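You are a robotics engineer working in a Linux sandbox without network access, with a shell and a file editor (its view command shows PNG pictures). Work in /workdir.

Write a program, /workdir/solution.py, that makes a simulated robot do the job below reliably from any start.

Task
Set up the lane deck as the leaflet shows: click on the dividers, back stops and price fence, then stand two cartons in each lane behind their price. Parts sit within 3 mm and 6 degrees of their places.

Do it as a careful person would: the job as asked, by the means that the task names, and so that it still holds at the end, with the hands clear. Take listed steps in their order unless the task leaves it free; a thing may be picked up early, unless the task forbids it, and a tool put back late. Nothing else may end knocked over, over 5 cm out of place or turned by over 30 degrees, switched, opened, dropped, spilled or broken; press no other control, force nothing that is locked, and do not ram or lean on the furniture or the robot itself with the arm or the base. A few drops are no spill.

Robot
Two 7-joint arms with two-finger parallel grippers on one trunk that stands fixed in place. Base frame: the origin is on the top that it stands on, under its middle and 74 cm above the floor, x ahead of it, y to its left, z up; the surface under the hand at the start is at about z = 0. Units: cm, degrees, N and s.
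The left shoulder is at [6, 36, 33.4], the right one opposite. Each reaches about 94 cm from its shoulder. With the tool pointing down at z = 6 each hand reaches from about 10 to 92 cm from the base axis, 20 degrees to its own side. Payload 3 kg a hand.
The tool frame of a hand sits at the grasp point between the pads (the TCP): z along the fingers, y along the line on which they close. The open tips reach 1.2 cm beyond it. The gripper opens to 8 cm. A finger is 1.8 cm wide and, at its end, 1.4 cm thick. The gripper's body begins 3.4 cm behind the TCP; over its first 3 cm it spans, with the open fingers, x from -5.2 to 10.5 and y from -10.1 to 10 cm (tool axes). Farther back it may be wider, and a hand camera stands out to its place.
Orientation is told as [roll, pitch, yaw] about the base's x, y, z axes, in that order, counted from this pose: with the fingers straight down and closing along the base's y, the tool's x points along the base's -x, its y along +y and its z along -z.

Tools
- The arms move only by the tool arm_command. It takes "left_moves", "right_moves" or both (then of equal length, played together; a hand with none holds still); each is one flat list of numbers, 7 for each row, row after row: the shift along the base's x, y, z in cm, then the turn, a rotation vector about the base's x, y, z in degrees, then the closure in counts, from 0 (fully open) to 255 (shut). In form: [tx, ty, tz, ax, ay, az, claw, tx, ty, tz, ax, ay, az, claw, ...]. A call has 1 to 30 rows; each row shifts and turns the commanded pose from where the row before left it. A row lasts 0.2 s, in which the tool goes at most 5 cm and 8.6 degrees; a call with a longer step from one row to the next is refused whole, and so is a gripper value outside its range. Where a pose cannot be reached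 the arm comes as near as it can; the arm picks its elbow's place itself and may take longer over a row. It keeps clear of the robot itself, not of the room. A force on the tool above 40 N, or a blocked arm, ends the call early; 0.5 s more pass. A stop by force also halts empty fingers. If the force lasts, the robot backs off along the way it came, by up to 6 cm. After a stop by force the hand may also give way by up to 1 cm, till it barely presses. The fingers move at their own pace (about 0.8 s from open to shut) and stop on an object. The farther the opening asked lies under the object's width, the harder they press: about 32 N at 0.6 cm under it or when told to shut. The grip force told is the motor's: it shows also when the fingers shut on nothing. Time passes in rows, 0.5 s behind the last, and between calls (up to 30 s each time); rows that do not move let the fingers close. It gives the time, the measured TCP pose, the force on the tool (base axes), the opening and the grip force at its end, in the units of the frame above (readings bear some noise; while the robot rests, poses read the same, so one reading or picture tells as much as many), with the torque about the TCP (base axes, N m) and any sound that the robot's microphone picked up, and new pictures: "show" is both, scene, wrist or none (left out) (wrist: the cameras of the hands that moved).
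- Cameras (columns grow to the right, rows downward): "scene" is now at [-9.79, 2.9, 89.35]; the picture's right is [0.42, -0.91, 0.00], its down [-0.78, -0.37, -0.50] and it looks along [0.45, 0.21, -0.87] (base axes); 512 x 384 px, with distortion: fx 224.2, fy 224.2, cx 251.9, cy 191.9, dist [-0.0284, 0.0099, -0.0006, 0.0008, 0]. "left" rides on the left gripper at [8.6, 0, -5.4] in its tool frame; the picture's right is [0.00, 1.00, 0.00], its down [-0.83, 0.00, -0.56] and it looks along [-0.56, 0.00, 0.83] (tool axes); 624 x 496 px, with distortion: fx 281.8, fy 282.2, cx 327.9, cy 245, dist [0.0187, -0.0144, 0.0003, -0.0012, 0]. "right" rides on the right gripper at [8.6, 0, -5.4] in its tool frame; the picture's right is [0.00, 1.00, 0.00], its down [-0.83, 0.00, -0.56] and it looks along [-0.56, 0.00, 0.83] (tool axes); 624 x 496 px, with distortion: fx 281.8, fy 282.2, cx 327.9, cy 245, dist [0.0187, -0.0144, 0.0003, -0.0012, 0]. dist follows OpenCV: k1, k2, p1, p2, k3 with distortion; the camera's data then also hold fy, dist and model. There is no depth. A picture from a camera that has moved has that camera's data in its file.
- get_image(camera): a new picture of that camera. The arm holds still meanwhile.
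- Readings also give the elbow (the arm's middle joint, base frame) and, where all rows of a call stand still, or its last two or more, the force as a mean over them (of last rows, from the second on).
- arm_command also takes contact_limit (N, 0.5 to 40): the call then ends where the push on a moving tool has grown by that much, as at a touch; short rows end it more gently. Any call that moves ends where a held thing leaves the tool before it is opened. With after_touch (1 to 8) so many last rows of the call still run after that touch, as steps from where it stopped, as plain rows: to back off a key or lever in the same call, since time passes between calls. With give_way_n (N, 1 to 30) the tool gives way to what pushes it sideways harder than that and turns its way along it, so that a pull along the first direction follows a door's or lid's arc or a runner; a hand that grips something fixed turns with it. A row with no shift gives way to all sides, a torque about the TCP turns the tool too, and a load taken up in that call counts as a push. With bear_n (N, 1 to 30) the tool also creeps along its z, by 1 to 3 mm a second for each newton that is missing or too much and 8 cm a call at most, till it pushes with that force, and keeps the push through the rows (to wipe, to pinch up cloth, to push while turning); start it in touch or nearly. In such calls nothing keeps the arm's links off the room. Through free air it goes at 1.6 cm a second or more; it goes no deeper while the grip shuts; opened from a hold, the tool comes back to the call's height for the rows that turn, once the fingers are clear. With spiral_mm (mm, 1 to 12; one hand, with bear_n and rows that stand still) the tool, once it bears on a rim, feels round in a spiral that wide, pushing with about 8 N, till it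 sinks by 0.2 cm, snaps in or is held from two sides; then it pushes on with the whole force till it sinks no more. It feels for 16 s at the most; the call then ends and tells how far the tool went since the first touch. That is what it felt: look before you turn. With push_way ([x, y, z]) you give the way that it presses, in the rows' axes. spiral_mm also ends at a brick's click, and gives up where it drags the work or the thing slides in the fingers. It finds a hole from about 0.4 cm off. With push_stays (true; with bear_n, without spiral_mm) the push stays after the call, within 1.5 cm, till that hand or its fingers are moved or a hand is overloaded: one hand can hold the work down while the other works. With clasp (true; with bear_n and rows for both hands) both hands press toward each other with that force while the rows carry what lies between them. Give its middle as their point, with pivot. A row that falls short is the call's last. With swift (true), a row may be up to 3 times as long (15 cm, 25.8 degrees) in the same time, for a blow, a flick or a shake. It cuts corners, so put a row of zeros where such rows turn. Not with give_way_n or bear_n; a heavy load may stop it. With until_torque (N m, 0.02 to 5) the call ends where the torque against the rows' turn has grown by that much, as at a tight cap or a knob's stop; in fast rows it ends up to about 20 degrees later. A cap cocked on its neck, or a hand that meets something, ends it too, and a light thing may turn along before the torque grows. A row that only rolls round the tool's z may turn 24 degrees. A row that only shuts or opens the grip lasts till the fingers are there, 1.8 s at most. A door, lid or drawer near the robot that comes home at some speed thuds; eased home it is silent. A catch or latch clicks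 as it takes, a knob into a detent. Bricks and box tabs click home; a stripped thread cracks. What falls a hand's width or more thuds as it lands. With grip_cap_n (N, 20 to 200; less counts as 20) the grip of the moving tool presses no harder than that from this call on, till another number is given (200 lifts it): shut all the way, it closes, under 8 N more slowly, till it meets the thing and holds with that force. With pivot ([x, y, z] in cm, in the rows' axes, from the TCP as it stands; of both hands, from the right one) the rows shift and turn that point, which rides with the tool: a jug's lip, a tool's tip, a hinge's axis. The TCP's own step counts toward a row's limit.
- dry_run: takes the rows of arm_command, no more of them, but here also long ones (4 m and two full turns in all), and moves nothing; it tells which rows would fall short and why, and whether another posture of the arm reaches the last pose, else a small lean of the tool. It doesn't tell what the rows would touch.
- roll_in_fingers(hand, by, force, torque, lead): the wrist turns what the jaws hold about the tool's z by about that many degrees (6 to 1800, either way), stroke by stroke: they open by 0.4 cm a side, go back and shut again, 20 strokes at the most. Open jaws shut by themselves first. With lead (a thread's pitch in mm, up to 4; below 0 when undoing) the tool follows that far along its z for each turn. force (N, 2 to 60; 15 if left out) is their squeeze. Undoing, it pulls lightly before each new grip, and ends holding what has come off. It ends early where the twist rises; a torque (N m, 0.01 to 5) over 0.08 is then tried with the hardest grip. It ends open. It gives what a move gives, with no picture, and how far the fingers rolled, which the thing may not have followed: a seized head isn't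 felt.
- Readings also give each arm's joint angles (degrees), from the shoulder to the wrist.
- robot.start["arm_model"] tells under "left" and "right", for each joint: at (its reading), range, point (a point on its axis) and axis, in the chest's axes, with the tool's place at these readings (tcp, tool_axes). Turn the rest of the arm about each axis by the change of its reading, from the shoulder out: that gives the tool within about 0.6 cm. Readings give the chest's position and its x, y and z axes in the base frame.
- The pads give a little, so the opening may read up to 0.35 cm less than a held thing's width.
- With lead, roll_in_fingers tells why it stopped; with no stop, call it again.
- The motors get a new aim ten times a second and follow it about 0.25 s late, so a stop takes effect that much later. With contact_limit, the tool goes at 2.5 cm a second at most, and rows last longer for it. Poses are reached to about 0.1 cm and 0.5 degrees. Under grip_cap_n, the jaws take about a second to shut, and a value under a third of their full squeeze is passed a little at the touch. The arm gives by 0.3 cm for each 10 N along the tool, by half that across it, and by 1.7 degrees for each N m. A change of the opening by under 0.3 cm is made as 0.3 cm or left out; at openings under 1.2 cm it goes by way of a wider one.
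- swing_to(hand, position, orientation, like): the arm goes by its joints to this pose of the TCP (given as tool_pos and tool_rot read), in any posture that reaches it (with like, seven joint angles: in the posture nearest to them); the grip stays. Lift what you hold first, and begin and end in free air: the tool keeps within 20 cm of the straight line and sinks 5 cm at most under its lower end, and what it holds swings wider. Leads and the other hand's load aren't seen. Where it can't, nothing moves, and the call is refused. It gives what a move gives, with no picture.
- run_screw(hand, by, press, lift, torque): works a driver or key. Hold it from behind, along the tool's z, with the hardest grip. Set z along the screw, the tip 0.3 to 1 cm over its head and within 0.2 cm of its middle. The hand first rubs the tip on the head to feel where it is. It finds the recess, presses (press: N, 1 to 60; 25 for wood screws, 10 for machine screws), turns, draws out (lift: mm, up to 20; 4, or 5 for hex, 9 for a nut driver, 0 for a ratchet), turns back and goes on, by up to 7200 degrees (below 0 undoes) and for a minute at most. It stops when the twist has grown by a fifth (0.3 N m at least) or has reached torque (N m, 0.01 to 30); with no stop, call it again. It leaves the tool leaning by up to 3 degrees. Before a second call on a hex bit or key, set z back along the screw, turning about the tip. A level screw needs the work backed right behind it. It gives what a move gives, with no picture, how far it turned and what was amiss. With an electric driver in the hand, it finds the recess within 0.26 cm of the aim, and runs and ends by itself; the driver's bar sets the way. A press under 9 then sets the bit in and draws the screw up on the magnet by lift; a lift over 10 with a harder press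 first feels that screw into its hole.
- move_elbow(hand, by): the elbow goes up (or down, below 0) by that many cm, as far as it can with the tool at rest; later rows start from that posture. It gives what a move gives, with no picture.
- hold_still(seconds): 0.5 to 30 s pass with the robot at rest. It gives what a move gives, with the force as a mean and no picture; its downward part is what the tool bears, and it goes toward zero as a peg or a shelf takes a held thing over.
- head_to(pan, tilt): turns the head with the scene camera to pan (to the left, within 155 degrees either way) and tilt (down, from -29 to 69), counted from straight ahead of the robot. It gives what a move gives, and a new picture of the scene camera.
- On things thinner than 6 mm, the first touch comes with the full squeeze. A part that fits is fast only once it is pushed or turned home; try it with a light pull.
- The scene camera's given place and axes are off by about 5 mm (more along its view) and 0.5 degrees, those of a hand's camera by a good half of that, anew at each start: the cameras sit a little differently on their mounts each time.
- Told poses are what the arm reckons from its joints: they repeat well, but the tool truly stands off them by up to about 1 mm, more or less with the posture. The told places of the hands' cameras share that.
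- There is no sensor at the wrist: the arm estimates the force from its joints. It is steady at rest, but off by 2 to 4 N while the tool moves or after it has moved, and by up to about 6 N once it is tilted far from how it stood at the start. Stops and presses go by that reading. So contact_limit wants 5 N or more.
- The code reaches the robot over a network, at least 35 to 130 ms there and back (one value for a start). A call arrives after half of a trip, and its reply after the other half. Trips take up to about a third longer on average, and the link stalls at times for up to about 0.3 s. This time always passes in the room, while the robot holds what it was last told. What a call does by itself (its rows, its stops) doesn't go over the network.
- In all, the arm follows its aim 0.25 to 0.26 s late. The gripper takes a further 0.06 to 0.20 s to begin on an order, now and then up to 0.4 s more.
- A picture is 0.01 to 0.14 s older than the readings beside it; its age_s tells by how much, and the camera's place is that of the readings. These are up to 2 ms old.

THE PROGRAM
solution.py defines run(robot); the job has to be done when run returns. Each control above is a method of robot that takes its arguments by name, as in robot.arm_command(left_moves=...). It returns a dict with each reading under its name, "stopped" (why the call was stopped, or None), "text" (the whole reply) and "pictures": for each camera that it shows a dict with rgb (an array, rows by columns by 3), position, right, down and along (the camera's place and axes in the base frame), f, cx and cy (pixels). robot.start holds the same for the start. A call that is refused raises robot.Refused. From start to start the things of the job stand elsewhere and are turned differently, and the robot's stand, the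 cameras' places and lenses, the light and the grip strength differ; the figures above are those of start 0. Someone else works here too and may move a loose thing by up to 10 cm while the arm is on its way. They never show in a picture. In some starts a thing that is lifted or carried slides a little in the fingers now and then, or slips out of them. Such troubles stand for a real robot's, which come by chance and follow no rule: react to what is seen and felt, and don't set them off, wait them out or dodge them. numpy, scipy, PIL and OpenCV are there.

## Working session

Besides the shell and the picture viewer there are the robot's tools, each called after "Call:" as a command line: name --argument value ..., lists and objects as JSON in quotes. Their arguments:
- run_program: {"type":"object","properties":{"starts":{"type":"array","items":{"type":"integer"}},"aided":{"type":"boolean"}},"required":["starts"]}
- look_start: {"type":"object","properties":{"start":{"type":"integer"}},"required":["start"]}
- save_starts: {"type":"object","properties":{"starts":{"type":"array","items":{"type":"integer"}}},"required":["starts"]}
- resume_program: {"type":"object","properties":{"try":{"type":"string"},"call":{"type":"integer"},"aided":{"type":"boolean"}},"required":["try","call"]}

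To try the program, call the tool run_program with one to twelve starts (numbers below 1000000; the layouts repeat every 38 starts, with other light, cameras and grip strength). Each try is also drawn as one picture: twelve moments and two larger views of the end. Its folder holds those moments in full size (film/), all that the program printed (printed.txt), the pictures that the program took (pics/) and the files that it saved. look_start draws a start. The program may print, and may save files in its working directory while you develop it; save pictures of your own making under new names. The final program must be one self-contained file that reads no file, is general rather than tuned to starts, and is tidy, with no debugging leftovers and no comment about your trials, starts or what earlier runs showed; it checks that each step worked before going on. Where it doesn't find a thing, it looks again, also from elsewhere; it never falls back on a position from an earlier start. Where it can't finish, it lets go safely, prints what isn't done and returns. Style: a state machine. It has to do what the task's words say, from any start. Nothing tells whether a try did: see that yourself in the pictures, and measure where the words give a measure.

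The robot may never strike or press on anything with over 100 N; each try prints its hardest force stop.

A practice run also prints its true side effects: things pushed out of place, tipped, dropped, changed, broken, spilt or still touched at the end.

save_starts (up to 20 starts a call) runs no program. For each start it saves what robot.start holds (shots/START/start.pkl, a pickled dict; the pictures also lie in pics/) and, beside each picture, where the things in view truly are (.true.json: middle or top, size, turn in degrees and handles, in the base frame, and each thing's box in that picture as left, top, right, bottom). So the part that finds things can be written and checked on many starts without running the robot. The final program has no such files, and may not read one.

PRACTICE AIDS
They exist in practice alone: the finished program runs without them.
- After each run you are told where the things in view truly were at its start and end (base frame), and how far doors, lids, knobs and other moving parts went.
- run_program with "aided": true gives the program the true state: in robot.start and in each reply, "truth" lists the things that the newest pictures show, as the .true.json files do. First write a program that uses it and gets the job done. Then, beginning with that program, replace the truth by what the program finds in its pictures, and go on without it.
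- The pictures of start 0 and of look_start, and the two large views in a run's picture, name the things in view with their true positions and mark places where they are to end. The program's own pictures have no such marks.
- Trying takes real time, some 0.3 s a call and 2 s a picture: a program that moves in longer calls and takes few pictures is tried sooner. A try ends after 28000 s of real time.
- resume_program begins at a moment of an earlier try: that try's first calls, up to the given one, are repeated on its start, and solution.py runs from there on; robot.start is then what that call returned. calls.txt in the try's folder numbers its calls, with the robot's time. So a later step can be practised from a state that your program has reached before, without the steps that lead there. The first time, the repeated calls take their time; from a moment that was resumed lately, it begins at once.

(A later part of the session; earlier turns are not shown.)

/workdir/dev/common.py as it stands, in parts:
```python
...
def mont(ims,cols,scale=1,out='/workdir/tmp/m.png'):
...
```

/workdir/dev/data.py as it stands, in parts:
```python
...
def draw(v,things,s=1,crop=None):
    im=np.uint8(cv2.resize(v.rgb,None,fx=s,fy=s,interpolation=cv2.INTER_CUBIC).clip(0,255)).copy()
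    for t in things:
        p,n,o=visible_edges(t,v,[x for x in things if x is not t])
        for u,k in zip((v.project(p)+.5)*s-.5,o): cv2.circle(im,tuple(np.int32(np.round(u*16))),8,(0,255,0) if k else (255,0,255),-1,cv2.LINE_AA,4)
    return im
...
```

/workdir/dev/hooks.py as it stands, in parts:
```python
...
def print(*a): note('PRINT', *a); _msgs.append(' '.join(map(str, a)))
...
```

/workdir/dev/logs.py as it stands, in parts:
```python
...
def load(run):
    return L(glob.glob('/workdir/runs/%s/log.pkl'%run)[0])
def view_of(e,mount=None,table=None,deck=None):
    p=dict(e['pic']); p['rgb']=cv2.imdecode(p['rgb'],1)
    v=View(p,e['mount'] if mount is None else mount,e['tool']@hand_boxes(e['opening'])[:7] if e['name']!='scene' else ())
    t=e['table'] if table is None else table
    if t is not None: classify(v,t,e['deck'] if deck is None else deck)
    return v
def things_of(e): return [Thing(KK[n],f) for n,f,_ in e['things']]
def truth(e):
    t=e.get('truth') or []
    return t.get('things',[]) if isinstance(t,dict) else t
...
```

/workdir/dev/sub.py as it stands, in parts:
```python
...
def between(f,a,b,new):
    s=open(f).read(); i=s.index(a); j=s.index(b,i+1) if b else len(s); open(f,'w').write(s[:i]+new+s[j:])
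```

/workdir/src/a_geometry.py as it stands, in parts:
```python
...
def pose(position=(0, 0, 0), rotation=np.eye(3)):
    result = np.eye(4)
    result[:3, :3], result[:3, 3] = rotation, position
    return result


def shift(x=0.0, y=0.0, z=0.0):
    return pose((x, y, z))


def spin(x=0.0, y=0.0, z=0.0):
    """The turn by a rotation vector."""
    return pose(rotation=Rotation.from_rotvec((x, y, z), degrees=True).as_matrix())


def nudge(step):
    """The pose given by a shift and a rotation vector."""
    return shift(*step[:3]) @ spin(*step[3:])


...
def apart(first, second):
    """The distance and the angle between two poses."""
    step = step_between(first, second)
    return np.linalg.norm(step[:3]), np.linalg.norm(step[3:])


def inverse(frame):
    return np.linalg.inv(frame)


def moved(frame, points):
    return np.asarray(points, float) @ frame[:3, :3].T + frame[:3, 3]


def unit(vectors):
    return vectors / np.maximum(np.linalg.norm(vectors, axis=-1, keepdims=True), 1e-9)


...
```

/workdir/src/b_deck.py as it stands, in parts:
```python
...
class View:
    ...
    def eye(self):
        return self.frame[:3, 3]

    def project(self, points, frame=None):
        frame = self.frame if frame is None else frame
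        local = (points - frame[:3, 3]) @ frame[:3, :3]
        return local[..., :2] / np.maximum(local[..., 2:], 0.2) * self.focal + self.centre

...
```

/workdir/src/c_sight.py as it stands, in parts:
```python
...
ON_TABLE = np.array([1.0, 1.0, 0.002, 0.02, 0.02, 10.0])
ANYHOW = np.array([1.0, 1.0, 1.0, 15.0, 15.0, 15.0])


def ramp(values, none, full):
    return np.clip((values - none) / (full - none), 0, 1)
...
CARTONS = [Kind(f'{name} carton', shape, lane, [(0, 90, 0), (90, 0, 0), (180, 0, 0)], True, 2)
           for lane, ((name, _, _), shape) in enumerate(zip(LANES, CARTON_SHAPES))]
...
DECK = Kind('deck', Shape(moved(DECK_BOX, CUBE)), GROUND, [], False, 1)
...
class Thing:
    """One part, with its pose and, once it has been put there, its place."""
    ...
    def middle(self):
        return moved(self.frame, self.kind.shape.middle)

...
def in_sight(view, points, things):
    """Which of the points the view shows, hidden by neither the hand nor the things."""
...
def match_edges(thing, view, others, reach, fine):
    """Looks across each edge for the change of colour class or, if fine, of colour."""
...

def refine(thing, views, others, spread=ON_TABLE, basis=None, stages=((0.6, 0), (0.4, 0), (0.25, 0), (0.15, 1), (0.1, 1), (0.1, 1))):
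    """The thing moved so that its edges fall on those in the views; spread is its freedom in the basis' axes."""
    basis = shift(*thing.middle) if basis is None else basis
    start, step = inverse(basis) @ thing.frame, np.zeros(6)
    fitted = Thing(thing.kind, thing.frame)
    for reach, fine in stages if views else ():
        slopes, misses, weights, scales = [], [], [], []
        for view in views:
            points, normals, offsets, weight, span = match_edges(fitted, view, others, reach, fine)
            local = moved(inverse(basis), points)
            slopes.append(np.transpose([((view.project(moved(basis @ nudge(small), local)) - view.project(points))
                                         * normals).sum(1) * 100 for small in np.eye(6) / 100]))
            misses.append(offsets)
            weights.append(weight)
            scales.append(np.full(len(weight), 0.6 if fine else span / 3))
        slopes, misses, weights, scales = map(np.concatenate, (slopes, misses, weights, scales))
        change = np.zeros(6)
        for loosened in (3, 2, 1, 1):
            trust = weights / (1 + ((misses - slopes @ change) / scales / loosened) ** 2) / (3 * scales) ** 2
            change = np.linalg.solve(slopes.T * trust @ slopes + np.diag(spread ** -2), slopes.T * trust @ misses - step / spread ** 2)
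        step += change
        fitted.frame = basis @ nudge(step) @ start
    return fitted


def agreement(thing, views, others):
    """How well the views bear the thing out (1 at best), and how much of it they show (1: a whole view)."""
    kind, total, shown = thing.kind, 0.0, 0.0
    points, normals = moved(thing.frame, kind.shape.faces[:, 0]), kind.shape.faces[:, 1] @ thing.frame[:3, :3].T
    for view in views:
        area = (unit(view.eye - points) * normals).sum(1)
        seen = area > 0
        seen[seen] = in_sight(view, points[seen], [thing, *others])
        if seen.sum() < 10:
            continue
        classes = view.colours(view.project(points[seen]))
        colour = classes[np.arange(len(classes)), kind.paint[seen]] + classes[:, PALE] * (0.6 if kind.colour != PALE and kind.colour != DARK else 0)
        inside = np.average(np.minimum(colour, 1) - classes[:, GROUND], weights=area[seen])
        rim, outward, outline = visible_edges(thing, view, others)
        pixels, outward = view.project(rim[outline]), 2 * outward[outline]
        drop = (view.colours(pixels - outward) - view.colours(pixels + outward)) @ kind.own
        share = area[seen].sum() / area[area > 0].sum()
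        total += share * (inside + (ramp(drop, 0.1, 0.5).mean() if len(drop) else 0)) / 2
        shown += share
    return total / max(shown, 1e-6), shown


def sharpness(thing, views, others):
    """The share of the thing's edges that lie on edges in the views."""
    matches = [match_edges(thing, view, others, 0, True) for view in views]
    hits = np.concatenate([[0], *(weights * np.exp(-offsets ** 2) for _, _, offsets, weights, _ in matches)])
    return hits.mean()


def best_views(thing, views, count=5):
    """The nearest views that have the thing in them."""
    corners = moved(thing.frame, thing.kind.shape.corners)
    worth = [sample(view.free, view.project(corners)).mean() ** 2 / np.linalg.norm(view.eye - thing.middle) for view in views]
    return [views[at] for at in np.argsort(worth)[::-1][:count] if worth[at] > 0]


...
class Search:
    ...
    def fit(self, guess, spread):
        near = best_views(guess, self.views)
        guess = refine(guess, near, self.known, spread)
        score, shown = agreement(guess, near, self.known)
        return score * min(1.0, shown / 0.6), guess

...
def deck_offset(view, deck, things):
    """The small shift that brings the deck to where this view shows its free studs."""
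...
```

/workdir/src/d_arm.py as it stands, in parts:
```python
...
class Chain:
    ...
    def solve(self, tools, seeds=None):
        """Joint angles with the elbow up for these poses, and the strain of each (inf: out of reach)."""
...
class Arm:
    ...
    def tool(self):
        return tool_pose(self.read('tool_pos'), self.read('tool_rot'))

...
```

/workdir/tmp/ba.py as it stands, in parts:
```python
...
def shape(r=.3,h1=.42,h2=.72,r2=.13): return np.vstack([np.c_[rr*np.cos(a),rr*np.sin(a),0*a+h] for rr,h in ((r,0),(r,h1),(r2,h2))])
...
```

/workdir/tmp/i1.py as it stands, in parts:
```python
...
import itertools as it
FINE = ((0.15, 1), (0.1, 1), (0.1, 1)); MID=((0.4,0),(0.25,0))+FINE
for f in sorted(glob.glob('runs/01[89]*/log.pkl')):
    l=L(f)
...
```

```bash
cd /workdir && python3 - <<'E'
from dev.sub import *
between(S,'def refine(','def agreement(','''def align(things, views, others, spread, basis, stages):
    """The move that brings the things' edges onto those in the views; spread is its freedom in the basis' axes."""
    step, offset = np.zeros(6), np.eye(4)
    for reach, fine in stages if views else ():
        fitted, rows = [Thing(thing.kind, offset @ thing.frame) for thing in things], []
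        for view, thing in itertools.product(views, fitted):
            rest = others + [other for other in fitted if other is not thing]
            points, normals, misses, weights, span = match_edges(thing, view, rest, reach, fine)
            local = moved(inverse(basis), points)
            slopes = [((view.project(moved(basis @ nudge(small), local)) - view.project(points)) * normals).sum(1) * 100
                      for small in np.eye(6) / 100]
            rows.append((np.transpose(slopes), misses, weights, np.full(len(misses), 0.6 if fine else span / 3)))
        slopes, misses, weights, scales = map(np.concatenate, zip(*rows))
        change = np.zeros(6)
        for loosened in (3, 2, 1, 1):
            trust = weights / (1 + ((misses - slopes @ change) / scales / loosened) ** 2) / (3 * scales) ** 2
            change = np.linalg.solve(slopes.T * trust @ slopes + np.diag(spread ** -2),
                                     slopes.T * trust @ misses - step / spread ** 2)
        step += change
        offset = basis @ nudge(step) @ inverse(basis)
    return offset


def refine(thing, views, others, spread=ON_TABLE, basis=None, stages=COARSE + FINE):
    """The thing moved so that its edges fall on those in the views."""
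    basis = shift(*thing.middle) if basis is None else basis
    return Thing(thing.kind, align([thing], views, others, spread, basis, stages) @ thing.frame)


''')
sub(S,'''ANYHOW = np.array([1.0, 1.0, 1.0, 15.0, 15.0, 15.0])
''','''ANYHOW = np.array([1.0, 1.0, 1.0, 15.0, 15.0, 15.0])
# The stages of a fit: how far from an edge its match may lie, and whether plain edges count, not only colour classes.
COARSE, FINE = ((0.6, False), (0.4, False), (0.25, False)), ((0.15, True), (0.1, True), (0.1, True))
''')
sub(J,'''FINE = ((0.15, 1), (0.1, 1), (0.1, 1))
''','')
E
cat > tmp/e1.py <<'E'
from dev.logs import *
P=L('tmp/pairs.pkl'); rows=[]; rs=[]
for r,i,g,e in P:
    if r<'018' or not truth(e): continue
    k=e['move'][0]; T=things_of(e); kind=T[k].kind; hold,goal=e['move'][1:3]; deck=e['deck']
    if abs(goal[2,3]-1.4)>.01: continue
    td=np.array([min((33.4,28.4),key=lambda x:abs(x-deck[0,3])),round(deck[1,3])])
    held=Thing(kind,e['tool']@inverse(hold)); c=[o['centre'] for o in truth(e) if TN.get(o['name']) is kind]
    if not c: continue
    c=np.array(min(c,key=lambda c:np.linalg.norm(c-held.middle)))
    if np.linalg.norm(c-held.middle)>.35 or abs(c[2]-held.middle[2])>.2: continue
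    v=view_of(e); fixed=[t for t,(n,_,p) in zip(T,e['things']) if p and 'carton' not in p or n=='deck']; rest=[t for j,t in enumerate(T) if t not in fixed and j!=k]
    true=c[:2]-td
    O=align(fixed,[v],rest+[held],np.array([.15,.15,.05,.1,.1,.2]),shift(*v.eye),((.25,1),)+FINE)
    O2=deck_offset(v,deck,rest+fixed+[held])
    s=refine(held,[v],rest+fixed,np.array([.15,.15,.02,.3,.3,.5]),stages=((.25,1),)+FINE)
    vg=view_of(g); Tg=things_of(g); sg=refine(Thing(kind,g['tool']@inverse(hold)),[vg],[t for j,t in enumerate(Tg) if j!=k],np.array([.15,.15,.02,.3,.3,.5]),stages=((.25,1),)+FINE)
    sg=Thing(kind,e['tool']@inverse(g['tool'])@sg.frame)
    def rel(t,O): return (moved(inverse(O),t.middle)-deck[:3,3])[:2]-true
    rows.append((kind.name[:6] if kind not in CARTONS else 'carton',np.r_[rel(held,np.eye(4)),rel(held,O),rel(held,O2),rel(s,np.eye(4)),rel(s,O),rel(s,O2),rel(sg,O)]))
print('        told      | edges     | studs     | seen,told | seen,edges | seen,studs | gripseen,edges')
for k in sorted({k for k,_ in rows}):
    a=np.array([v for q,v in rows if q==k]); print(k,len(a),'\n mean',a.mean(0),'\n std ',a.std(0),'\n max ',np.abs(a).max(0))
E
python3 -m tmp.e1
```

```text
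Traceback (most recent call last):
  File "/workdir/tmp/e1.py", line 14, in <module>
    O=align(fixed,[v],rest+[held],np.array([.15,.15,.05,.1,.1,.2]),shift(*v.eye),((.25,1),)+FINE)
  File "c_sight", line 223, in align
ValueError: not enough values to unpack (expected 4, got 0)
```

```bash
cd /workdir && sed -i "s/v=view_of(e); fixed=\(.*\); rest=/v=view_of(e); fixed=\1 or [Thing(DECK,deck)]; rest=/" tmp/e1.py && python3 - <<'E'
from dev.logs import *
P=L('tmp/pairs.pkl')
for r,i,g,e in P[::25]: print(r,i,[(n[:4],p and p[:3]) for n,_,p in e['things']][-6:])
E
python3 -m tmp.e1
```

```text
015_start2 23 [('divi', None), ('divi', None), ('head', None), ("arm'", None), ("arm'", None), ('leaf', None)]
017_start1 26 [('divi', None), ('divi', None), ('head', None), ("arm'", None), ("arm'", None), ('leaf', None)]
017_start2 45 [('divi', 'div'), ('divi', 'div'), ('head', None), ("arm'", None), ("arm'", None), ('leaf', None)]
018_start1 44 [('divi', 'div'), ('divi', 'div'), ('head', None), ("arm'", None), ("arm'", None), ('leaf', None)]
018_start12 73 [('divi', 'div'), ('divi', 'div'), ('head', None), ("arm'", None), ("arm'", None), ('leaf', None)]
018_start2 100 [('divi', 'div'), ('flus', 'rea'), ('head', None), ("arm'", None), ("arm'", None), ('leaf', None)]
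019_start0 102 [('pric', None), ('head', None), ("arm'", None), ("arm'", None), ('leaf', None), ('deck', None)]
019_start10 107 [('back', None), ('head', None), ("arm'", None), ("arm'", None), ('leaf', None), ('deck', None)]
019_start7 47 [('divi', 'div'), ('head', None), ("arm'", None), ("arm'", None), ('leaf', None), ('deck', None)]
        told      | edges     | studs     | seen,told | seen,edges | seen,studs | gripseen,edges
back s 21 
 mean [ 0.02 -0.02  0.01 -0.01  0.03 -0.02  0.02 -0.01  0.01  0.    0.03 -0.01  0.02 -0.02] 
 std  [0.09 0.09 0.08 0.06 0.1  0.08 0.07 0.08 0.04 0.05 0.06 0.07 0.05 0.06] 
 max  [0.21 0.18 0.17 0.11 0.21 0.18 0.19 0.19 0.07 0.12 0.19 0.14 0.09 0.13]
carton 40 
 mean [ 0.02 -0.02  0.02 -0.01  0.02 -0.02  0.01 -0.01  0.01  0.    0.01 -0.01  0.02 -0.01] 
 std  [0.12 0.07 0.11 0.08 0.12 0.07 0.1  0.05 0.09 0.04 0.1  0.05 0.12 0.07] 
 max  [0.31 0.16 0.4  0.21 0.31 0.16 0.28 0.14 0.33 0.1  0.28 0.14 0.39 0.24]
divide 37 
 mean [-0.02 -0.01 -0.03  0.01 -0.03 -0.   -0.01 -0.01 -0.02  0.01 -0.02 -0.01 -0.02  0.  ] 
 std  [0.1  0.08 0.1  0.08 0.1  0.07 0.07 0.07 0.07 0.06 0.07 0.05 0.09 0.08] 
 max  [0.28 0.2  0.24 0.22 0.36 0.2  0.21 0.25 0.2  0.27 0.3  0.25 0.22 0.31]
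```

```bash
cd /workdir && cat >> tmp/e1.py <<'E'
E
sed -i 's/^    rows.append(/    if kind in CARTONS: print(r,i,kind.name[:5],"w%.1f"%e["opening"],"x",e["tool"][:3,0],"dz %.2f"%(c[2]-held.middle[2]),"told",rel(held,np.eye(4)),"seen",rel(s,np.eye(4)),"both",rel(s,O),"O",(moved(O,goal[:3,3])-goal[:3,3]),"a%.2f s%.2f"%(agreement(s,[v],rest+fixed)[0],sharpness(s,[v],rest+fixed)))\n    rows.append(/' tmp/e1.py; python3 -m tmp.e1 | head -40 | cut -c1-170
```

```text
018_start1 63 flush w5.5 x [-1.   -0.    0.01] dz 0.06 told [-0.15 -0.03] seen [-0.09 -0.02] both [-0.07 -0.01] O [-0.02  0.   -0.04] a0.84 s0.73
018_start1 66 moth  w5.5 x [ 1.  0. -0.] dz -0.02 told [ 0.15 -0.05] seen [0.2  0.02] both [0.16 0.05] O [ 0.05 -0.05 -0.11] a0.88 s0.63
018_start1 93 air f w3.1 x [-0.   -0.7   0.71] dz 0.07 told [0.05 0.06] seen [0.03 0.06] both [-0.01  0.03] O [ 0.04  0.03 -0.04] a0.75 s0.78
018_start1 96 rose  w5.5 x [-1.    0.    0.01] dz -0.06 told [ 0.13 -0.09] seen [ 0.03 -0.07] both [ 0.03 -0.05] O [ 0.   -0.01 -0.02] a0.71 s0.64
018_start1 105 flush w5.5 x [-1.    0.    0.01] dz 0.06 told [-0. -0.] seen [-0.01 -0.02] both [ 0.01 -0.01] O [-0.01  0.01 -0.04] a0.79 s0.68
018_start1 108 moth  w5.5 x [ 1.   -0.   -0.01] dz 0.01 told [ 0.18 -0.08] seen [ 0.25 -0.07] both [ 0.18 -0.04] O [ 0.08 -0.04 -0.1 ] a0.80 s0.55
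018_start1 114 air f w5.3 x [-0.97 -0.01 -0.26] dz 0.02 told [-0.14 -0.1 ] seen [-0.19 -0.11] both [-0.21 -0.1 ] O [ 0.01 -0.01 -0.1 ] a0.69 s0.55
018_start1 117 rose  w5.5 x [ 0.97  0.01 -0.26] dz 0.06 told [ 0.19 -0.13] seen [ 0.11 -0.08] both [ 0.07 -0.06] O [ 0.06 -0.02 -0.06] a0.94 s0.86
018_start12 70 flush w5.5 x [-0.97  0.    0.26] dz -0.07 told [-0.06  0.01] seen [-0.05 -0.  ] both [-0.05 -0.02] O [-0.01  0.02 -0.02] a0.98 s0.73
018_start12 73 moth  w5.5 x [-1.   -0.    0.01] dz 0.04 told [-0.03  0.12] seen [-0.04  0.11] both [-0.05  0.02] O [ 0.    0.09 -0.04] a0.85 s0.74
018_start12 76 air f w5.3 x [-0.97 -0.01  0.26] dz -0.04 told [-0.06 -0.01] seen [-0.04 -0.08] both [-0.05 -0.05] O [ 0.01 -0.02 -0.05] a0.95 s0.62
018_start12 79 rose  w5.5 x [-1.   -0.01  0.01] dz 0.02 told [0.   0.01] seen [0.   0.01] both [-0.02  0.03] O [ 0.02 -0.01 -0.04] a0.81 s0.81
018_start12 82 flush w5.5 x [-1. -0. -0.] dz -0.02 told [0.02 0.01] seen [ 0.01 -0.01] both [-0.01 -0.01] O [ 0.02  0.   -0.06] a0.77 s0.76
018_start12 85 moth  w5.5 x [-1.   -0.01  0.  ] dz -0.02 told [-0.03 -0.02] seen [-0.06  0.02] both [-0.08  0.01] O [ 0.    0.01 -0.06] a0.84 s0.78
018_start12 91 air f w5.3 x [ 1.  0. -0.] dz -0.06 told [0.04 0.05] seen [ 0.2  -0.06] both [0.12 0.02] O [ 0.1  -0.08 -0.07] a0.85 s0.66
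018_start12 94 rose  w5.5 x [ 0.97  0.   -0.26] dz -0.03 told [0.05 0.08] seen [ 0.11 -0.14] both [ 0.04 -0.01] O [ 0.08 -0.13 -0.04] a0.96 s0.90
018_start2 76 flush w5.5 x [-1. -0.  0.] dz -0.03 told [ 0.03 -0.06] seen [0.   0.04] both [-0.01  0.02] O [0.   0.02 0.04] a0.83 s0.59
018_start2 79 moth  w5.5 x [-1.   -0.01  0.  ] dz 0.03 told [ 0.01 -0.11] seen [ 0.03 -0.04] both [ 0.01 -0.05] O [ 0.02  0.01 -0.01] a0.93 s0.68
018_start2 88 rose  w5.5 x [ 1. -0.  0.] dz 0.01 told [ 0.31 -0.01] seen [ 0.   -0.02] both [0.1  0.03] O [-0.09 -0.05  0.01] a0.79 s0.63
018_start2 94 flush w5.5 x [ 0.97 -0.   -0.26] dz 0.00 told [ 0.21 -0.05] seen [-0.01 -0.05] both [0.06 0.02] O [-0.06 -0.06  0.05] a0.74 s0.51
018_start2 97 moth  w5.5 x [-1.    0.01 -0.  ] dz -0.07 told [ 0.04 -0.12] seen [-0.02  0.02] both [-0.04  0.02] O [0.01 0.01 0.01] a0.97 s0.76
018_start2 103 air f w5.3 x [-0.97  0.   -0.26] dz -0.01 told [ 0.09 -0.08] seen [0.08 0.02] both [0.08 0.02] O [ 0.    0.01 -0.02] a0.94 s0.74
018_start2 106 rose  w5.5 x [ 1. -0. -0.] dz -0.03 told [ 0.16 -0.03] seen [0.21 0.01] both [0.33 0.03] O [-0.12 -0.01  0.01] a0.53 s0.45
019_start0 114 flush w5.5 x [-0.97 -0.01  0.26] dz 0.05 told [0.02 0.06] seen [-0.01  0.02] both [0.03 0.  ] O [-0.05  0.03 -0.  ] a0.86 s0.69
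019_start0 117 moth  w3.0 x [-0.01  1.    0.  ] dz -0.04 told [-0.13  0.1 ] seen [-0.09  0.1 ] both [-0.    0.08] O [-0.09  0.02 -0.01] a0.81 s0.73
019_start0 123 rose  w5.5 x [-1. -0. -0.] dz 0.04 told [-0.06  0.02] seen [-0.04  0.06] both [-0.05  0.04] O [ 0.01  0.03 -0.02] a0.84 s0.79
019_start0 126 flush w5.5 x [-1.    0.   -0.01] dz 0.03 told [-0.09 -0.  ] seen [-0.07 -0.02] both [-0.07 -0.03] O [-0.01  0.01 -0.03] a0.62 s0.74
019_start0 129 moth  w5.5 x [-1. -0.  0.] dz 0.03 told [-0.03  0.06] seen [-0.05  0.08] both [-0.    0.09] O [-0.05 -0.02 -0.  ] a0.79 s0.79
019_start0 132 air f w5.4 x [ 1.  0. -0.] dz 0.00 told [ 0.25 -0.05] seen [ 0.08 -0.11] both [ 0.06 -0.1 ] O [ 0.04 -0.01 -0.11] a0.88 s0.57
019_start0 136 air f w5.4 x [ 1. -0.  0.] dz 0.04 told [0.03 0.07] seen [0.07 0.01] both [0.03 0.03] O [ 0.05 -0.03 -0.1 ] a0.93 s0.61
019_start5 63 flush w5.5 x [-0.97  0.    0.25] dz 0.04 told [ 0.02 -0.  ] seen [0.02 0.01] both [-0.02  0.03] O [ 0.03 -0.02 -0.01] a0.97 s0.75
019_start5 66 moth  w5.5 x [-1.    0.    0.01] dz 0.02 told [-0.07 -0.06] seen [0.   0.01] both [ 0.03 -0.02] O [-0.03  0.03  0.04] a0.85 s0.90
019_start5 69 air f w5.3 x [ 1. -0.  0.] dz 0.05 told [-0.   -0.13] seen [0.   0.03] both [0.   0.01] O [ 0.01 -0.   -0.04] a0.97 s0.68
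019_start5 72 rose  w5.5 x [-1.    0.01  0.  ] dz 0.08 told [-0.03 -0.1 ] seen [-0.01  0.03] both [-0.03  0.03] O [ 0.01  0.01 -0.01] a0.84 s0.66
019_start5 75 flush w5.5 x [-1. -0.  0.] dz 0.00 told [-0.06 -0.05] seen [-0.04 -0.01] both [-0.05  0.02] O [ 0.01 -0.03 -0.01] a0.71 s0.74
019_start5 78 moth  w5.5 x [-1.  0.  0.] dz 0.06 told [-0.03 -0.16] seen [-0.01 -0.03] both [-0.  0.] O [-0.01 -0.04  0.  ] a0.97 s0.76
019_start5 81 rose  w5.5 x [ 0.97  0.   -0.26] dz 0.06 told [-0.01 -0.05] seen [0.02 0.02] both [ 0.02 -0.01] O [0.01 0.02 0.02] a0.86 s0.74
019_start7 70 flush w5.5 x [1.   0.01 0.  ] dz -0.05 told [0.15 0.09] seen [ 0.14 -0.05] both [0.09 0.03] O [ 0.07 -0.04 -0.05] a0.86 s0.73
019_start7 80 moth  w5.5 x [ 1.    0.01 -0.  ] dz 0.01 told [-0.21  0.05] seen [-0.18 -0.01] both [-0.05  0.03] O [-0.14 -0.01  0.07] a0.90 s0.56
019_start7 106 air f w5.4 x [ 1.  0. -0.] dz 0.03 told [-0.22 -0.01] seen [-0.28 -0.01] both [-0.1   0.03] O [-0.17 -0.03  0.07] a0.88 s0.51
```

```bash
cd /workdir && python3 - <<'E'
from dev.sub import *
between(S,'def deck_offset(',None,'''def deck_offset(view, fixed, others):
    """The small move that brings the deck and the parts clicked on it to where this view shows them."""
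    spread = np.array([0.15, 0.15, 0.05, 0.1, 0.1, 0.2])
    return align(fixed, [view], others, spread, shift(*view.eye), ((0.25, True), *FINE))


def in_hand(thing, views, others, tool, tool_at_lift):
    """The held thing where the views show it: it may have sunk between the pads, and swung if it hangs to one side."""
    downs = [unit(tool[:3, :3] @ (-one[2, :3] * (1, 0, 1) + 0.01 * Z)) for one in (tool_at_lift, tool)]
    basis = pose(tool[:3, 3], np.array([np.cross(tool[:3, 1], downs[1]), tool[:3, 1], downs[1]]).T)
    lever = max(abs(np.cross(thing.middle - tool[:3, 3], down) @ tool[:3, 1]) for down in downs)

    def guess(slide, swing=0):
        return Thing(thing.kind, shift(*slide) @ basis @ spin(y=swing) @ inverse(basis) @ thing.frame)

    def fitted(start, sink, swing, stages):
        seen = refine(start, views, others, np.array([0.15, 0.1, sink, 0.2, swing, 0.3]), basis, stages)
        distance, angle = apart(inverse(thing.frame) @ basis, inverse(seen.frame) @ basis)
        return likeness(seen, views, others) - 0.12 * min(1, distance / 0.6) - 0.15 * min(1, angle / 8), seen

    slides = [sunk * down for down in downs[int(downs[0] @ downs[1] > 0.95):] for sunk in (0.4, 0.8, 1.2, 1.6)]
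    fits = [fitted(guess(aside * basis[:3, 0]), 0.03, 0.2, FINE) for aside in (0, 0.2, -0.2)]
    fits += [fitted(guess(slide), 0.1, 0.2, FINE) for slide in slides]
    if lever > 0.7:
        swung = [guess(slide, side * swing) for slide in [0 * Z, *slides] for side in (1, -1)
                 for swing in (3, 6, 10, 15, 21, 28, 36, 45, 55, 66, 78, 90)]
        swung.sort(key=lambda one: -agreement(one, views, others)[0])
        fits += [fitted(one, 0.2, 4, COARSE[1:] + FINE) for one in swung[:10]]
    worth, seen = max(fits, key=lambda fit: fit[0])
    return seen if worth > 1.05 else thing
''')
between(S,'def sharpness(','def best_views(','''def likeness(thing, views, others):
    """The agreement, plus the share of the thing's edges that lie on edges in the views (2 at best)."""
    matches = [match_edges(thing, view, others, 0, True) for view in views]
    hits = np.concatenate([[0], *(weights * np.exp(-offsets ** 2) for _, _, offsets, weights, _ in matches)])
    return agreement(thing, views, others)[0] + hits.mean()


''')
E
cat > tmp/e2.py <<'E'
from dev.logs import *
import multiprocessing as mp
P=L('tmp/pairs.pkl')
def one(p):
    r,i,g,e=p
    k=e['move'][0]; T=things_of(e); kind=T[k].kind; hold,goal=e['move'][1:3]; deck=e['deck']
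    td=np.array([min((33.4,28.4),key=lambda x:abs(x-deck[0,3])),round(deck[1,3]),0])
    held=Thing(kind,e['tool']@inverse(hold)); c=[o['centre'] for o in truth(e) if TN.get(o['name']) is kind]
    c=np.array(min(c,key=lambda c:np.linalg.norm(c-held.middle))) if c else np.full(3,np.nan)
    if np.linalg.norm(c-held.middle)>3: c=c*np.nan
    v=view_of(e); fixed=[t for t,(n,_,p) in zip(T,e['things']) if p and 'carton' not in p or n=='deck'] or [Thing(DECK,deck)]; rest=[t for j,t in enumerate(T) if t not in fixed and j!=k]
    ondeck=abs(goal[2,3]-1.4)<.01; t0=time.time()
    O=deck_offset(v,fixed,rest+[held]) if ondeck else np.eye(4)
    s=in_hand(held,[v],rest+fixed,e['tool'],g['tool'])
    err=(moved(inverse(O),s.middle)-deck[:3,3])-(c-td) if ondeck else s.middle-c
    return dict(r='%s:%d'%(r,i),k=kind.name[:6] if kind not in CARTONS else 'carton',on=ondeck,err=err,d=s.middle-held.middle,true=c-held.middle,ang=apart(s.frame,held.frame)[1],l=likeness(s,[v],rest+fixed),same=s is held,t=time.time()-t0)
if __name__=='__main__':
    R=mp.Pool(2).map(one,P)
    for o in R:
        if np.nanmax(np.abs(np.r_[o['err'],0]))>.2 or o['ang']>1.2 or np.abs(o['d']).max()>.28 or o['same']: print(o['r'],o['k'],o['on'],'err',o['err'],'d',o['d'],'true',o['true'],'ang %.1f l %.2f'%(o['ang'],o['l']),'SAME'*o['same'])
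    for k in sorted({o['k'] for o in R}):
        a=np.array([o['err'] for o in R if o['k']==k and o['on']]); a=a[np.isfinite(a[:,0])]
        if len(a): print(k,len(a),a.mean(0),a.std(0),np.mean([o['t'] for o in R if o['k']==k]))
E
OMP_NUM_THREADS=1 python3 -m tmp.e2
```

```text
015_start3:62 price  True err [nan nan nan] d [-0.09  0.05 -0.37] true [nan nan nan] ang 0.9 l 1.61 
017_start2:109 price  False err [nan nan nan] d [0. 0. 0.] true [nan nan nan] ang 0.0 l 0.53 SAME
018_start1:57 price  True err [nan nan nan] d [ 0.02  0.04 -0.29] true [nan nan nan] ang 0.6 l 1.76 
018_start2:26 divide True err [-0.05  0.09  0.14] d [ 0.09  0.11 -1.58] true [ 0.23 -0.06 -1.75] ang 0.2 l 1.42 
018_start2:42 divide True err [ 0.05 -0.01  0.47] d [ 0.1   0.04 -1.22] true [ 0.16 -0.03 -1.68] ang 0.2 l 1.41 
018_start2:64 price  True err [nan nan nan] d [-0.01  0.   -0.4 ] true [nan nan nan] ang 0.0 l 1.82 
018_start2:82 carton False err [-0.22  0.09 -0.04] d [-0.29 -0.04  0.  ] true [-0.07 -0.13  0.04] ang 0.1 l 1.28 
018_start2:85 carton True err [0.23 0.07 0.29] d [-0.09  0.06 -0.02] true [-0.07 -0.07 -0.37] ang 0.2 l 1.12 
018_start2:88 carton True err [ 0.09  0.03 -0.01] d [-0.32 -0.02  0.02] true [-0.16 -0.08  0.01] ang 0.0 l 1.44 
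019_start0:42 divide False err [-0.16 -0.54  0.32] d [-0.04 -0.02 -0.05] true [ 0.11  0.52 -0.37] ang 0.0 l 1.20 
019_start0:44 divide False err [0.54 0.03 0.12] d [0. 0. 0.] true [-0.54 -0.03 -0.12] ang 0.0 l 0.36 SAME
019_start0:47 divide True err [0.24 0.22 0.07] d [0. 0. 0.] true [-0.07 -0.15 -0.02] ang 0.0 l 0.34 SAME
019_start0:65 back s False err [-0.17 -0.02 -0.03] d [-0.09  0.01 -0.12] true [ 0.08  0.03 -0.09] ang 2.9 l 1.45 
019_start0:120 carton True err [0.11 0.07 0.02] d [ 0.11 -0.07 -0.46] true [ 0.08 -0.09 -0.41] ang 0.0 l 1.70 
019_start0:139 carton True err [ 0.05 -0.07 -0.  ] d [-0.08 -0.17 -0.4 ] true [-0.03 -0.02 -0.37] ang 0.0 l 1.70 
019_start10:36 divide True err [ 0.01  0.12 -0.  ] d [0. 0. 0.] true [ 0.04 -0.06  0.05] ang 0.0 l 0.34 SAME
019_start10:44 divide False err [-0.28  0.05  0.04] d [-0.1   0.05 -0.01] true [ 0.18  0.   -0.05] ang 0.1 l 1.26 
019_start10:69 back s False err [-0.24  0.17 -0.2 ] d [ 1.81  0.08 -1.35] true [ 2.04 -0.09 -1.15] ang 21.5 l 1.69 
019_start10:99 back s False err [-0.22 -0.03 -0.11] d [-0.01  0.05 -0.27] true [ 0.21  0.08 -0.16] ang 4.3 l 1.85 
019_start10:101 back s False err [ 0.05 -0.14 -1.09] d [-0.06  0.1  -1.3 ] true [-0.11  0.24 -0.21] ang 2.5 l 1.26 
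019_start10:104 back s False err [-0.11 -0.25  0.  ] d [-0.07 -0.06  0.  ] true [ 0.04  0.19 -0.  ] ang 0.1 l 1.67 
019_start7:29 divide True err [0.05 0.03 0.06] d [ 0.29 -0.08 -0.  ] true [ 0.16 -0.03  0.01] ang 0.2 l 1.42 
019_start7:41 back s True err [ 0.02 -0.02  0.05] d [ 0.06  0.07 -0.36] true [-0.06  0.15 -0.44] ang 0.1 l 1.51 
019_start7:64 price  True err [nan nan nan] d [ 0.12 -0.   -0.36] true [nan nan nan] ang 0.1 l 1.79 
019_start7:88 carton False err [0.06 0.08 0.03] d [0. 0. 0.] true [-0.06 -0.08 -0.03] ang 0.0 l 0.53 SAME
019_start7:91 carton True err [-0.02 -0.05  0.  ] d [ 0.02 -0.12 -0.4 ] true [ 0.07 -0.06 -0.44] ang 0.1 l 1.59 
back s 34 [0.01 0.01 0.02] [0.03 0.05 0.05] 0.22816638676625378
carton 62 [0.02 0.01 0.03] [0.07 0.05 0.06] 0.16720150879451207
divide 68 [0.01 0.01 0.04] [0.06 0.06 0.07] 0.18637491265932718
```

```bash
cd /workdir && python3 -m tmp.v2 0.5 019_start0:47 019_start10:36 019_start7:88 019_start0:44 017_start2:109 018_start2:85
```

```text
aim [139. 136. 115.]
aim [126. 125. 102.]
aim [162. 167. 155.]
aim [139. 136. 115.]
aim [138.87 142.79 126.48]
aim [142.27 146.16 129.72]
```

View /workdir/tmp/m.png

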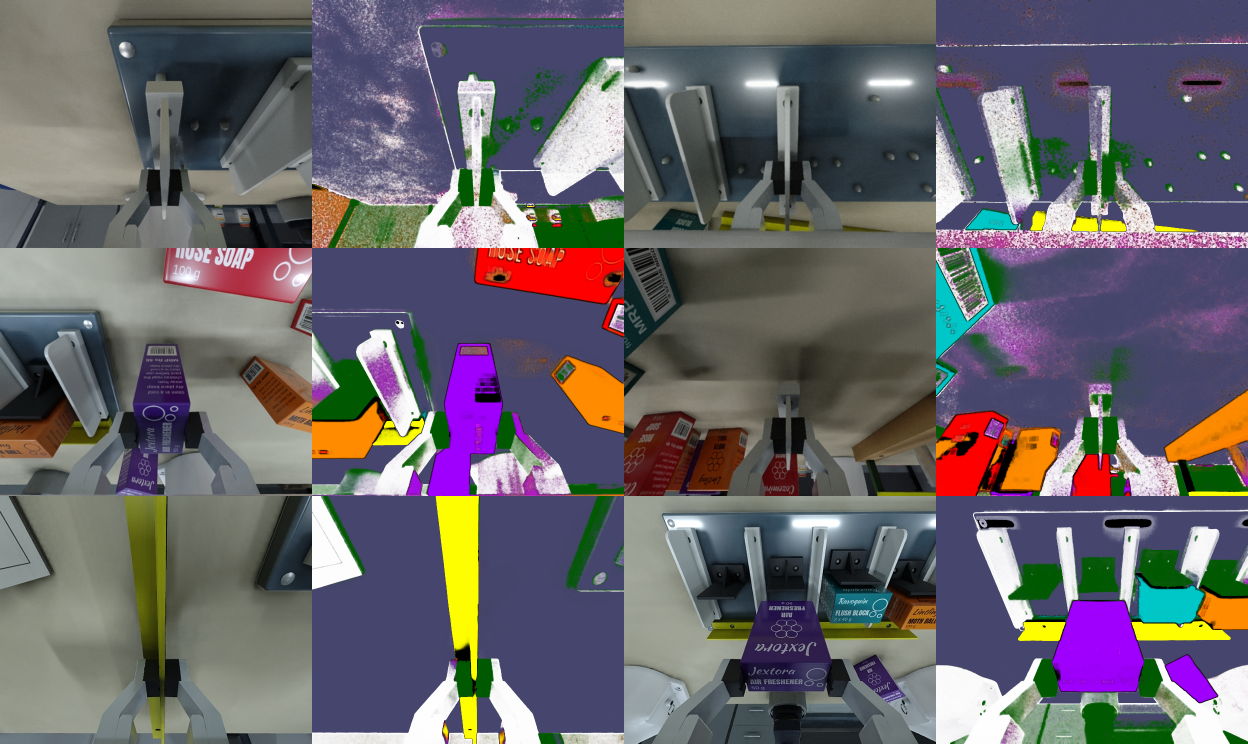

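```bash
cd /workdir && cat > tmp/e3.py <<'E'
from dev.logs import *
ims=[]
for a in ('019_start0:47','019_start10:36','019_start7:88','017_start2:109','018_start2:85','019_start10:101'):
    r,i=a.split(':'); e=load(r)[int(i)]; k=e['move'][0]; T=things_of(e); kind=T[k].kind; held=Thing(kind,e['tool']@inverse(e['move'][1])); v=view_of(e); o=[t for j,t in enumerate(T) if j!=k]
    pts=moved(held.frame,kind.shape.faces[:,0]); n=kind.shape.faces[:,1]@held.frame[:3,:3].T; f=((v.eye-pts)*n).sum(1)>0
    print(a,agreement(held,[v],o),likeness(held,[v],o),f.sum(),in_sight(v,pts[f],[]).sum(),in_sight(v,pts[f],[held]).sum(),in_sight(v,pts[f],[held]+o).sum())
    ims.append(draw(v,[held],1,o)*(0.6+0.4*v.free[...,None]))
mont(ims,3,.66)
E
python3 -m tmp.e3
```

```text
019_start0:47 (np.float64(0.19176058559203923), np.float64(0.6056850746389146)) 0.3392028039754895 210 109 103 103
019_start10:36 (np.float64(0.1376265326074234), np.float64(0.5301365314891173)) 0.33593584846639946 79 42 42 42
019_start7:88 (np.float64(0.44965008178057875), np.float64(0.9398088751662199)) 0.5320863267345805 144 136 136 136
017_start2:109 (np.float64(0.4691563072569889), np.float64(0.3885678475115302)) 0.5343820892654696 531 139 139 139
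018_start2:85 (np.float64(0.5058009808707725), np.float64(0.9270227324536913)) 0.6654479980698668 200 186 186 186
019_start10:101 (np.float64(0.4309047885898296), np.float64(0.4614731456754622)) 0.6773311939033362 154 65 65 65
```

View /workdir/tmp/m.png

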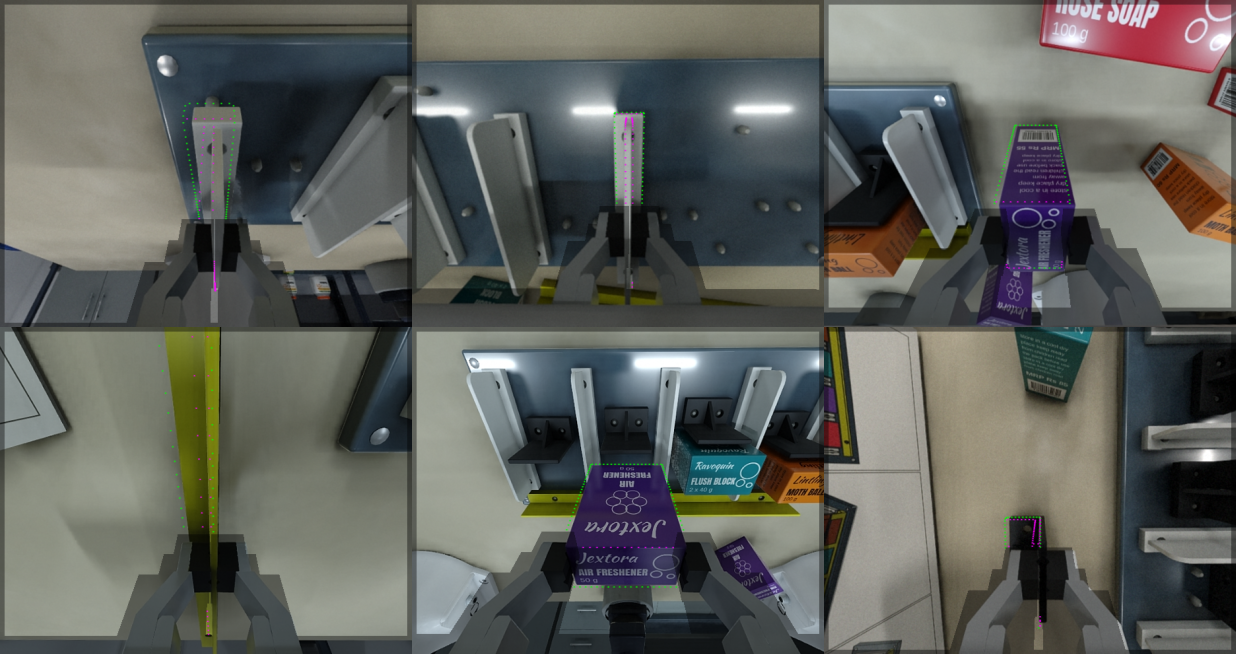

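```bash
cd /workdir && python3 - <<'E'
from dev.sub import *
sub(S,'''    fits = [fitted(guess(aside * basis[:3, 0]), 0.03, 0.2, FINE) for aside in (0, 0.2, -0.2)]
    fits += [fitted(guess(slide), 0.1, 0.2, FINE) for slide in slides]
''','''    fits = [fitted(guess(slide), 0.1 if slide.any() else 0.03, 0.2, stages)
            for slide in [0 * Z, *slides] for stages in (FINE, COARSE + FINE)]
''')
sub(S,"fits += [fitted(one, 0.2, 4, COARSE[1:] + FINE) for one in swung[:10]]","fits += [fitted(one, 0.2, 4, COARSE + FINE) for one in swung[:10]]")
E
OMP_NUM_THREADS=1 python3 -m tmp.e2
```

```text
017_start1:90 carton True err [ 0.11  0.06 -0.22] d [ 0.24  0.07 -0.3 ] true [ 0.09 -0.04  0.  ] ang 0.0 l 1.55 
018_start1:57 price  True err [nan nan nan] d [ 0.02  0.04 -0.29] true [nan nan nan] ang 0.6 l 1.75 
018_start2:26 divide True err [-0.05  0.09  0.14] d [ 0.09  0.11 -1.58] true [ 0.23 -0.06 -1.75] ang 0.2 l 1.42 
018_start2:42 divide True err [ 0.05 -0.01  0.47] d [ 0.1   0.04 -1.22] true [ 0.16 -0.03 -1.68] ang 0.2 l 1.41 
018_start2:64 price  True err [nan nan nan] d [-0.01  0.   -0.4 ] true [nan nan nan] ang 0.0 l 1.82 
018_start2:82 carton False err [-0.26  0.12 -0.02] d [-0.33 -0.02  0.02] true [-0.07 -0.13  0.04] ang 0.2 l 1.48 
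018_start2:88 carton True err [0.08 0.03 0.05] d [-0.32 -0.02  0.08] true [-0.16 -0.08  0.01] ang 0.1 l 1.71 
018_start2:100 carton False err [-0.15  0.04 -0.42] d [-0.13  0.   -0.36] true [ 0.02 -0.03  0.06] ang 0.1 l 1.50 
018_start7:33 divide True err [-0.21 -0.01  0.06] d [ 0.01 -0.05  0.  ] true [ 0.06 -0.02  0.03] ang 0.0 l 1.18 
019_start0:42 divide False err [-0.16 -0.54  0.32] d [-0.04 -0.02 -0.05] true [ 0.11  0.52 -0.37] ang 0.0 l 1.20 
019_start0:44 divide False err [0.54 0.03 0.12] d [0. 0. 0.] true [-0.54 -0.03 -0.12] ang 0.0 l 0.36 SAME
019_start0:65 back s False err [-0.17 -0.02 -0.03] d [-0.09  0.01 -0.12] true [ 0.08  0.03 -0.09] ang 2.9 l 1.45 
019_start0:120 carton True err [0.12 0.06 0.02] d [ 0.11 -0.07 -0.46] true [ 0.08 -0.09 -0.41] ang 0.1 l 1.70 
019_start0:139 carton True err [ 0.05 -0.07 -0.  ] d [-0.08 -0.17 -0.4 ] true [-0.03 -0.02 -0.37] ang 0.0 l 1.71 
019_start10:36 divide True err [ 0.01  0.12 -0.  ] d [0. 0. 0.] true [ 0.04 -0.06  0.05] ang 0.0 l 0.34 SAME
019_start10:44 divide False err [-0.28  0.05  0.04] d [-0.1   0.05 -0.01] true [ 0.18  0.   -0.05] ang 0.1 l 1.26 
019_start10:69 back s False err [-0.23  0.17 -0.2 ] d [ 1.81  0.08 -1.35] true [ 2.04 -0.09 -1.15] ang 21.6 l 1.69 
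019_start10:99 back s False err [-0.22 -0.03 -0.11] d [-0.01  0.05 -0.27] true [ 0.21  0.08 -0.16] ang 4.3 l 1.85 
019_start10:101 back s False err [-0.17 -0.3  -0.01] d [-0.28 -0.06 -0.22] true [-0.11  0.24 -0.21] ang 0.1 l 1.58 
019_start10:104 back s False err [-0.11 -0.24 -0.  ] d [-0.07 -0.05 -0.  ] true [ 0.04  0.19 -0.  ] ang 0.1 l 1.67 
019_start7:41 back s True err [ 0.02 -0.02  0.05] d [ 0.06  0.07 -0.36] true [-0.06  0.15 -0.44] ang 0.1 l 1.51 
019_start7:64 price  True err [nan nan nan] d [ 0.12 -0.   -0.36] true [nan nan nan] ang 0.1 l 1.79 
019_start7:91 carton True err [-0.02 -0.05  0.  ] d [ 0.02 -0.12 -0.4 ] true [ 0.07 -0.06 -0.44] ang 0.1 l 1.60 
back s 34 [0.01 0.01 0.02] [0.03 0.05 0.05] 0.29902347528709555
carton 62 [0.01 0.   0.01] [0.05 0.04 0.06] 0.22836979116712297
divide 68 [-0.01  0.01  0.04] [0.06 0.05 0.07] 0.24904494484265646
```

```bash
cd /workdir && python3 - <<'E'
from dev.sub import *
sub(S,"np.array([0.15, 0.1, sink, 0.2, swing, 0.3])","np.array([0.04 + sink / 2, 0.1, sink, 0.2, swing, 0.3])")
sub('tmp/e2.py',"    s=in_hand(held,","""    vg=view_of(g); og=[t for j,t in enumerate(things_of(g)) if j!=k]; hg=Thing(kind,g['tool']@inverse(hold))
    sg=max([refine(hg,[vg],og,np.array([.2,.15,.002,.02,.02,.5]),stages=st) for st in (FINE,COARSE+FINE)],key=lambda t:likeness(t,[vg],og))
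    if likeness(sg,[vg],og)<1.05: sg=hg
    s=in_hand(Thing(kind,e['tool']@inverse(g['tool'])@sg.frame),""")
E
OMP_NUM_THREADS=1 python3 -m tmp.e2
```

```text
015_start4:38 divide True err [0.27 0.06 0.07] d [ 0.15  0.01 -0.  ] true [-0.11  0.03 -0.02] ang 0.2 l 1.64 
017_start1:29 divide True err [ 0.24 -0.02  0.08] d [0.11 0.08 0.  ] true [-0.14  0.06 -0.03] ang 0.1 l 1.45 
017_start1:90 carton True err [ 0.09  0.06 -0.22] d [ 0.21  0.07 -0.3 ] true [ 0.09 -0.04  0.  ] ang 0.1 l 1.49 
018_start2:26 divide True err [-0.05  0.09  0.15] d [ 0.09  0.11 -1.57] true [ 0.23 -0.06 -1.75] ang 0.3 l 1.42 
018_start2:42 divide True err [-0.05  0.01  0.08] d [ 0.    0.06 -1.61] true [ 0.16 -0.03 -1.68] ang 0.2 l 1.40 
018_start2:64 price  True err [nan nan nan] d [-0.02 -0.03 -0.39] true [nan nan nan] ang 1.2 l 1.82 
018_start2:82 carton False err [-0.24  0.05 -0.81] d [-0.31 -0.08 -0.77] true [-0.07 -0.13  0.04] ang 0.2 l 1.41 
018_start2:88 carton True err [ 0.38 -0.02 -0.02] d [-0.02 -0.07  0.  ] true [-0.16 -0.08  0.01] ang 0.0 l 0.64 
018_start2:94 carton True err [ 0.12  0.01 -0.57] d [-0.15 -0.   -0.52] true [-0.06 -0.04  0.  ] ang 0.1 l 1.32 
018_start2:100 carton False err [-0.06  0.35 -0.05] d [-0.03  0.32  0.01] true [ 0.02 -0.03  0.06] ang 0.3 l 1.35 
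018_start7:33 divide True err [-0.48 -0.02  0.06] d [-0.26 -0.06  0.01] true [ 0.06 -0.02  0.03] ang 0.2 l 1.24 
019_start0:42 divide False err [-0.16 -0.53  0.33] d [-0.05 -0.01 -0.04] true [ 0.11  0.52 -0.37] ang 0.0 l 1.19 
019_start0:44 divide False err [ 0.37 -0.09  0.05] d [-0.17 -0.12 -0.08] true [-0.54 -0.03 -0.12] ang 0.3 l 0.79 
019_start0:65 back s False err [-0.17 -0.02 -0.02] d [-0.09  0.   -0.11] true [ 0.08  0.03 -0.09] ang 2.9 l 1.46 
019_start0:120 carton True err [0.12 0.06 0.02] d [ 0.11 -0.07 -0.46] true [ 0.08 -0.09 -0.41] ang 0.0 l 1.70 
019_start0:139 carton True err [ 0.06 -0.07  0.  ] d [-0.07 -0.18 -0.4 ] true [-0.03 -0.02 -0.37] ang 0.1 l 1.70 
019_start10:44 divide False err [-0.28 -0.05 -0.05] d [-0.1  -0.05 -0.1 ] true [ 0.18  0.   -0.05] ang 0.2 l 1.28 
019_start10:69 back s False err [-0.24  0.17 -0.19] d [ 1.8   0.09 -1.35] true [ 2.04 -0.09 -1.15] ang 21.6 l 1.68 
019_start10:96 price  False err [nan nan nan] d [ 0.01 -0.04 -0.37] true [nan nan nan] ang 2.4 l 1.77 
019_start10:99 back s False err [-0.22 -0.03 -0.11] d [-0.01  0.05 -0.27] true [ 0.21  0.08 -0.16] ang 4.3 l 1.84 
019_start10:101 back s False err [-0.16 -0.21 -0.18] d [-0.27  0.03 -0.38] true [-0.11  0.24 -0.21] ang 0.1 l 1.51 
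019_start10:104 back s False err [-0.11 -0.23 -0.  ] d [-0.07 -0.04 -0.  ] true [ 0.04  0.19 -0.  ] ang 0.1 l 1.68 
019_start7:26 divide True err [-0.39 -0.01  0.04] d [-0.2  -0.11  0.01] true [ 0.05 -0.03  0.05] ang 0.1 l 1.31 
019_start7:29 divide True err [-0.48  0.03  0.06] d [-0.24 -0.08 -0.  ] true [ 0.16 -0.03  0.01] ang 0.1 l 1.30 
019_start7:32 divide True err [-0.3  -0.07  0.05] d [-0.13 -0.13  0.01] true [-0.05 -0.04 -0.01] ang 0.2 l 1.42 
019_start7:41 back s True err [ 0.03 -0.05  0.01] d [ 0.07  0.04 -0.4 ] true [-0.06  0.15 -0.44] ang 0.0 l 1.47 
019_start7:64 price  True err [nan nan nan] d [ 0.12 -0.   -0.36] true [nan nan nan] ang 0.1 l 1.80 
019_start7:91 carton True err [-0.05 -0.07 -0.02] d [-0.01 -0.14 -0.42] true [ 0.07 -0.06 -0.44] ang 0.1 l 1.62 
back s 34 [0.01 0.   0.02] [0.04 0.05 0.05] 0.39473025303966597
carton 62 [0.02 0.   0.  ] [0.08 0.04 0.1 ] 0.3241800444466727
divide 68 [-0.01  0.01  0.04] [0.12 0.05 0.05] 0.34904561771286857
```

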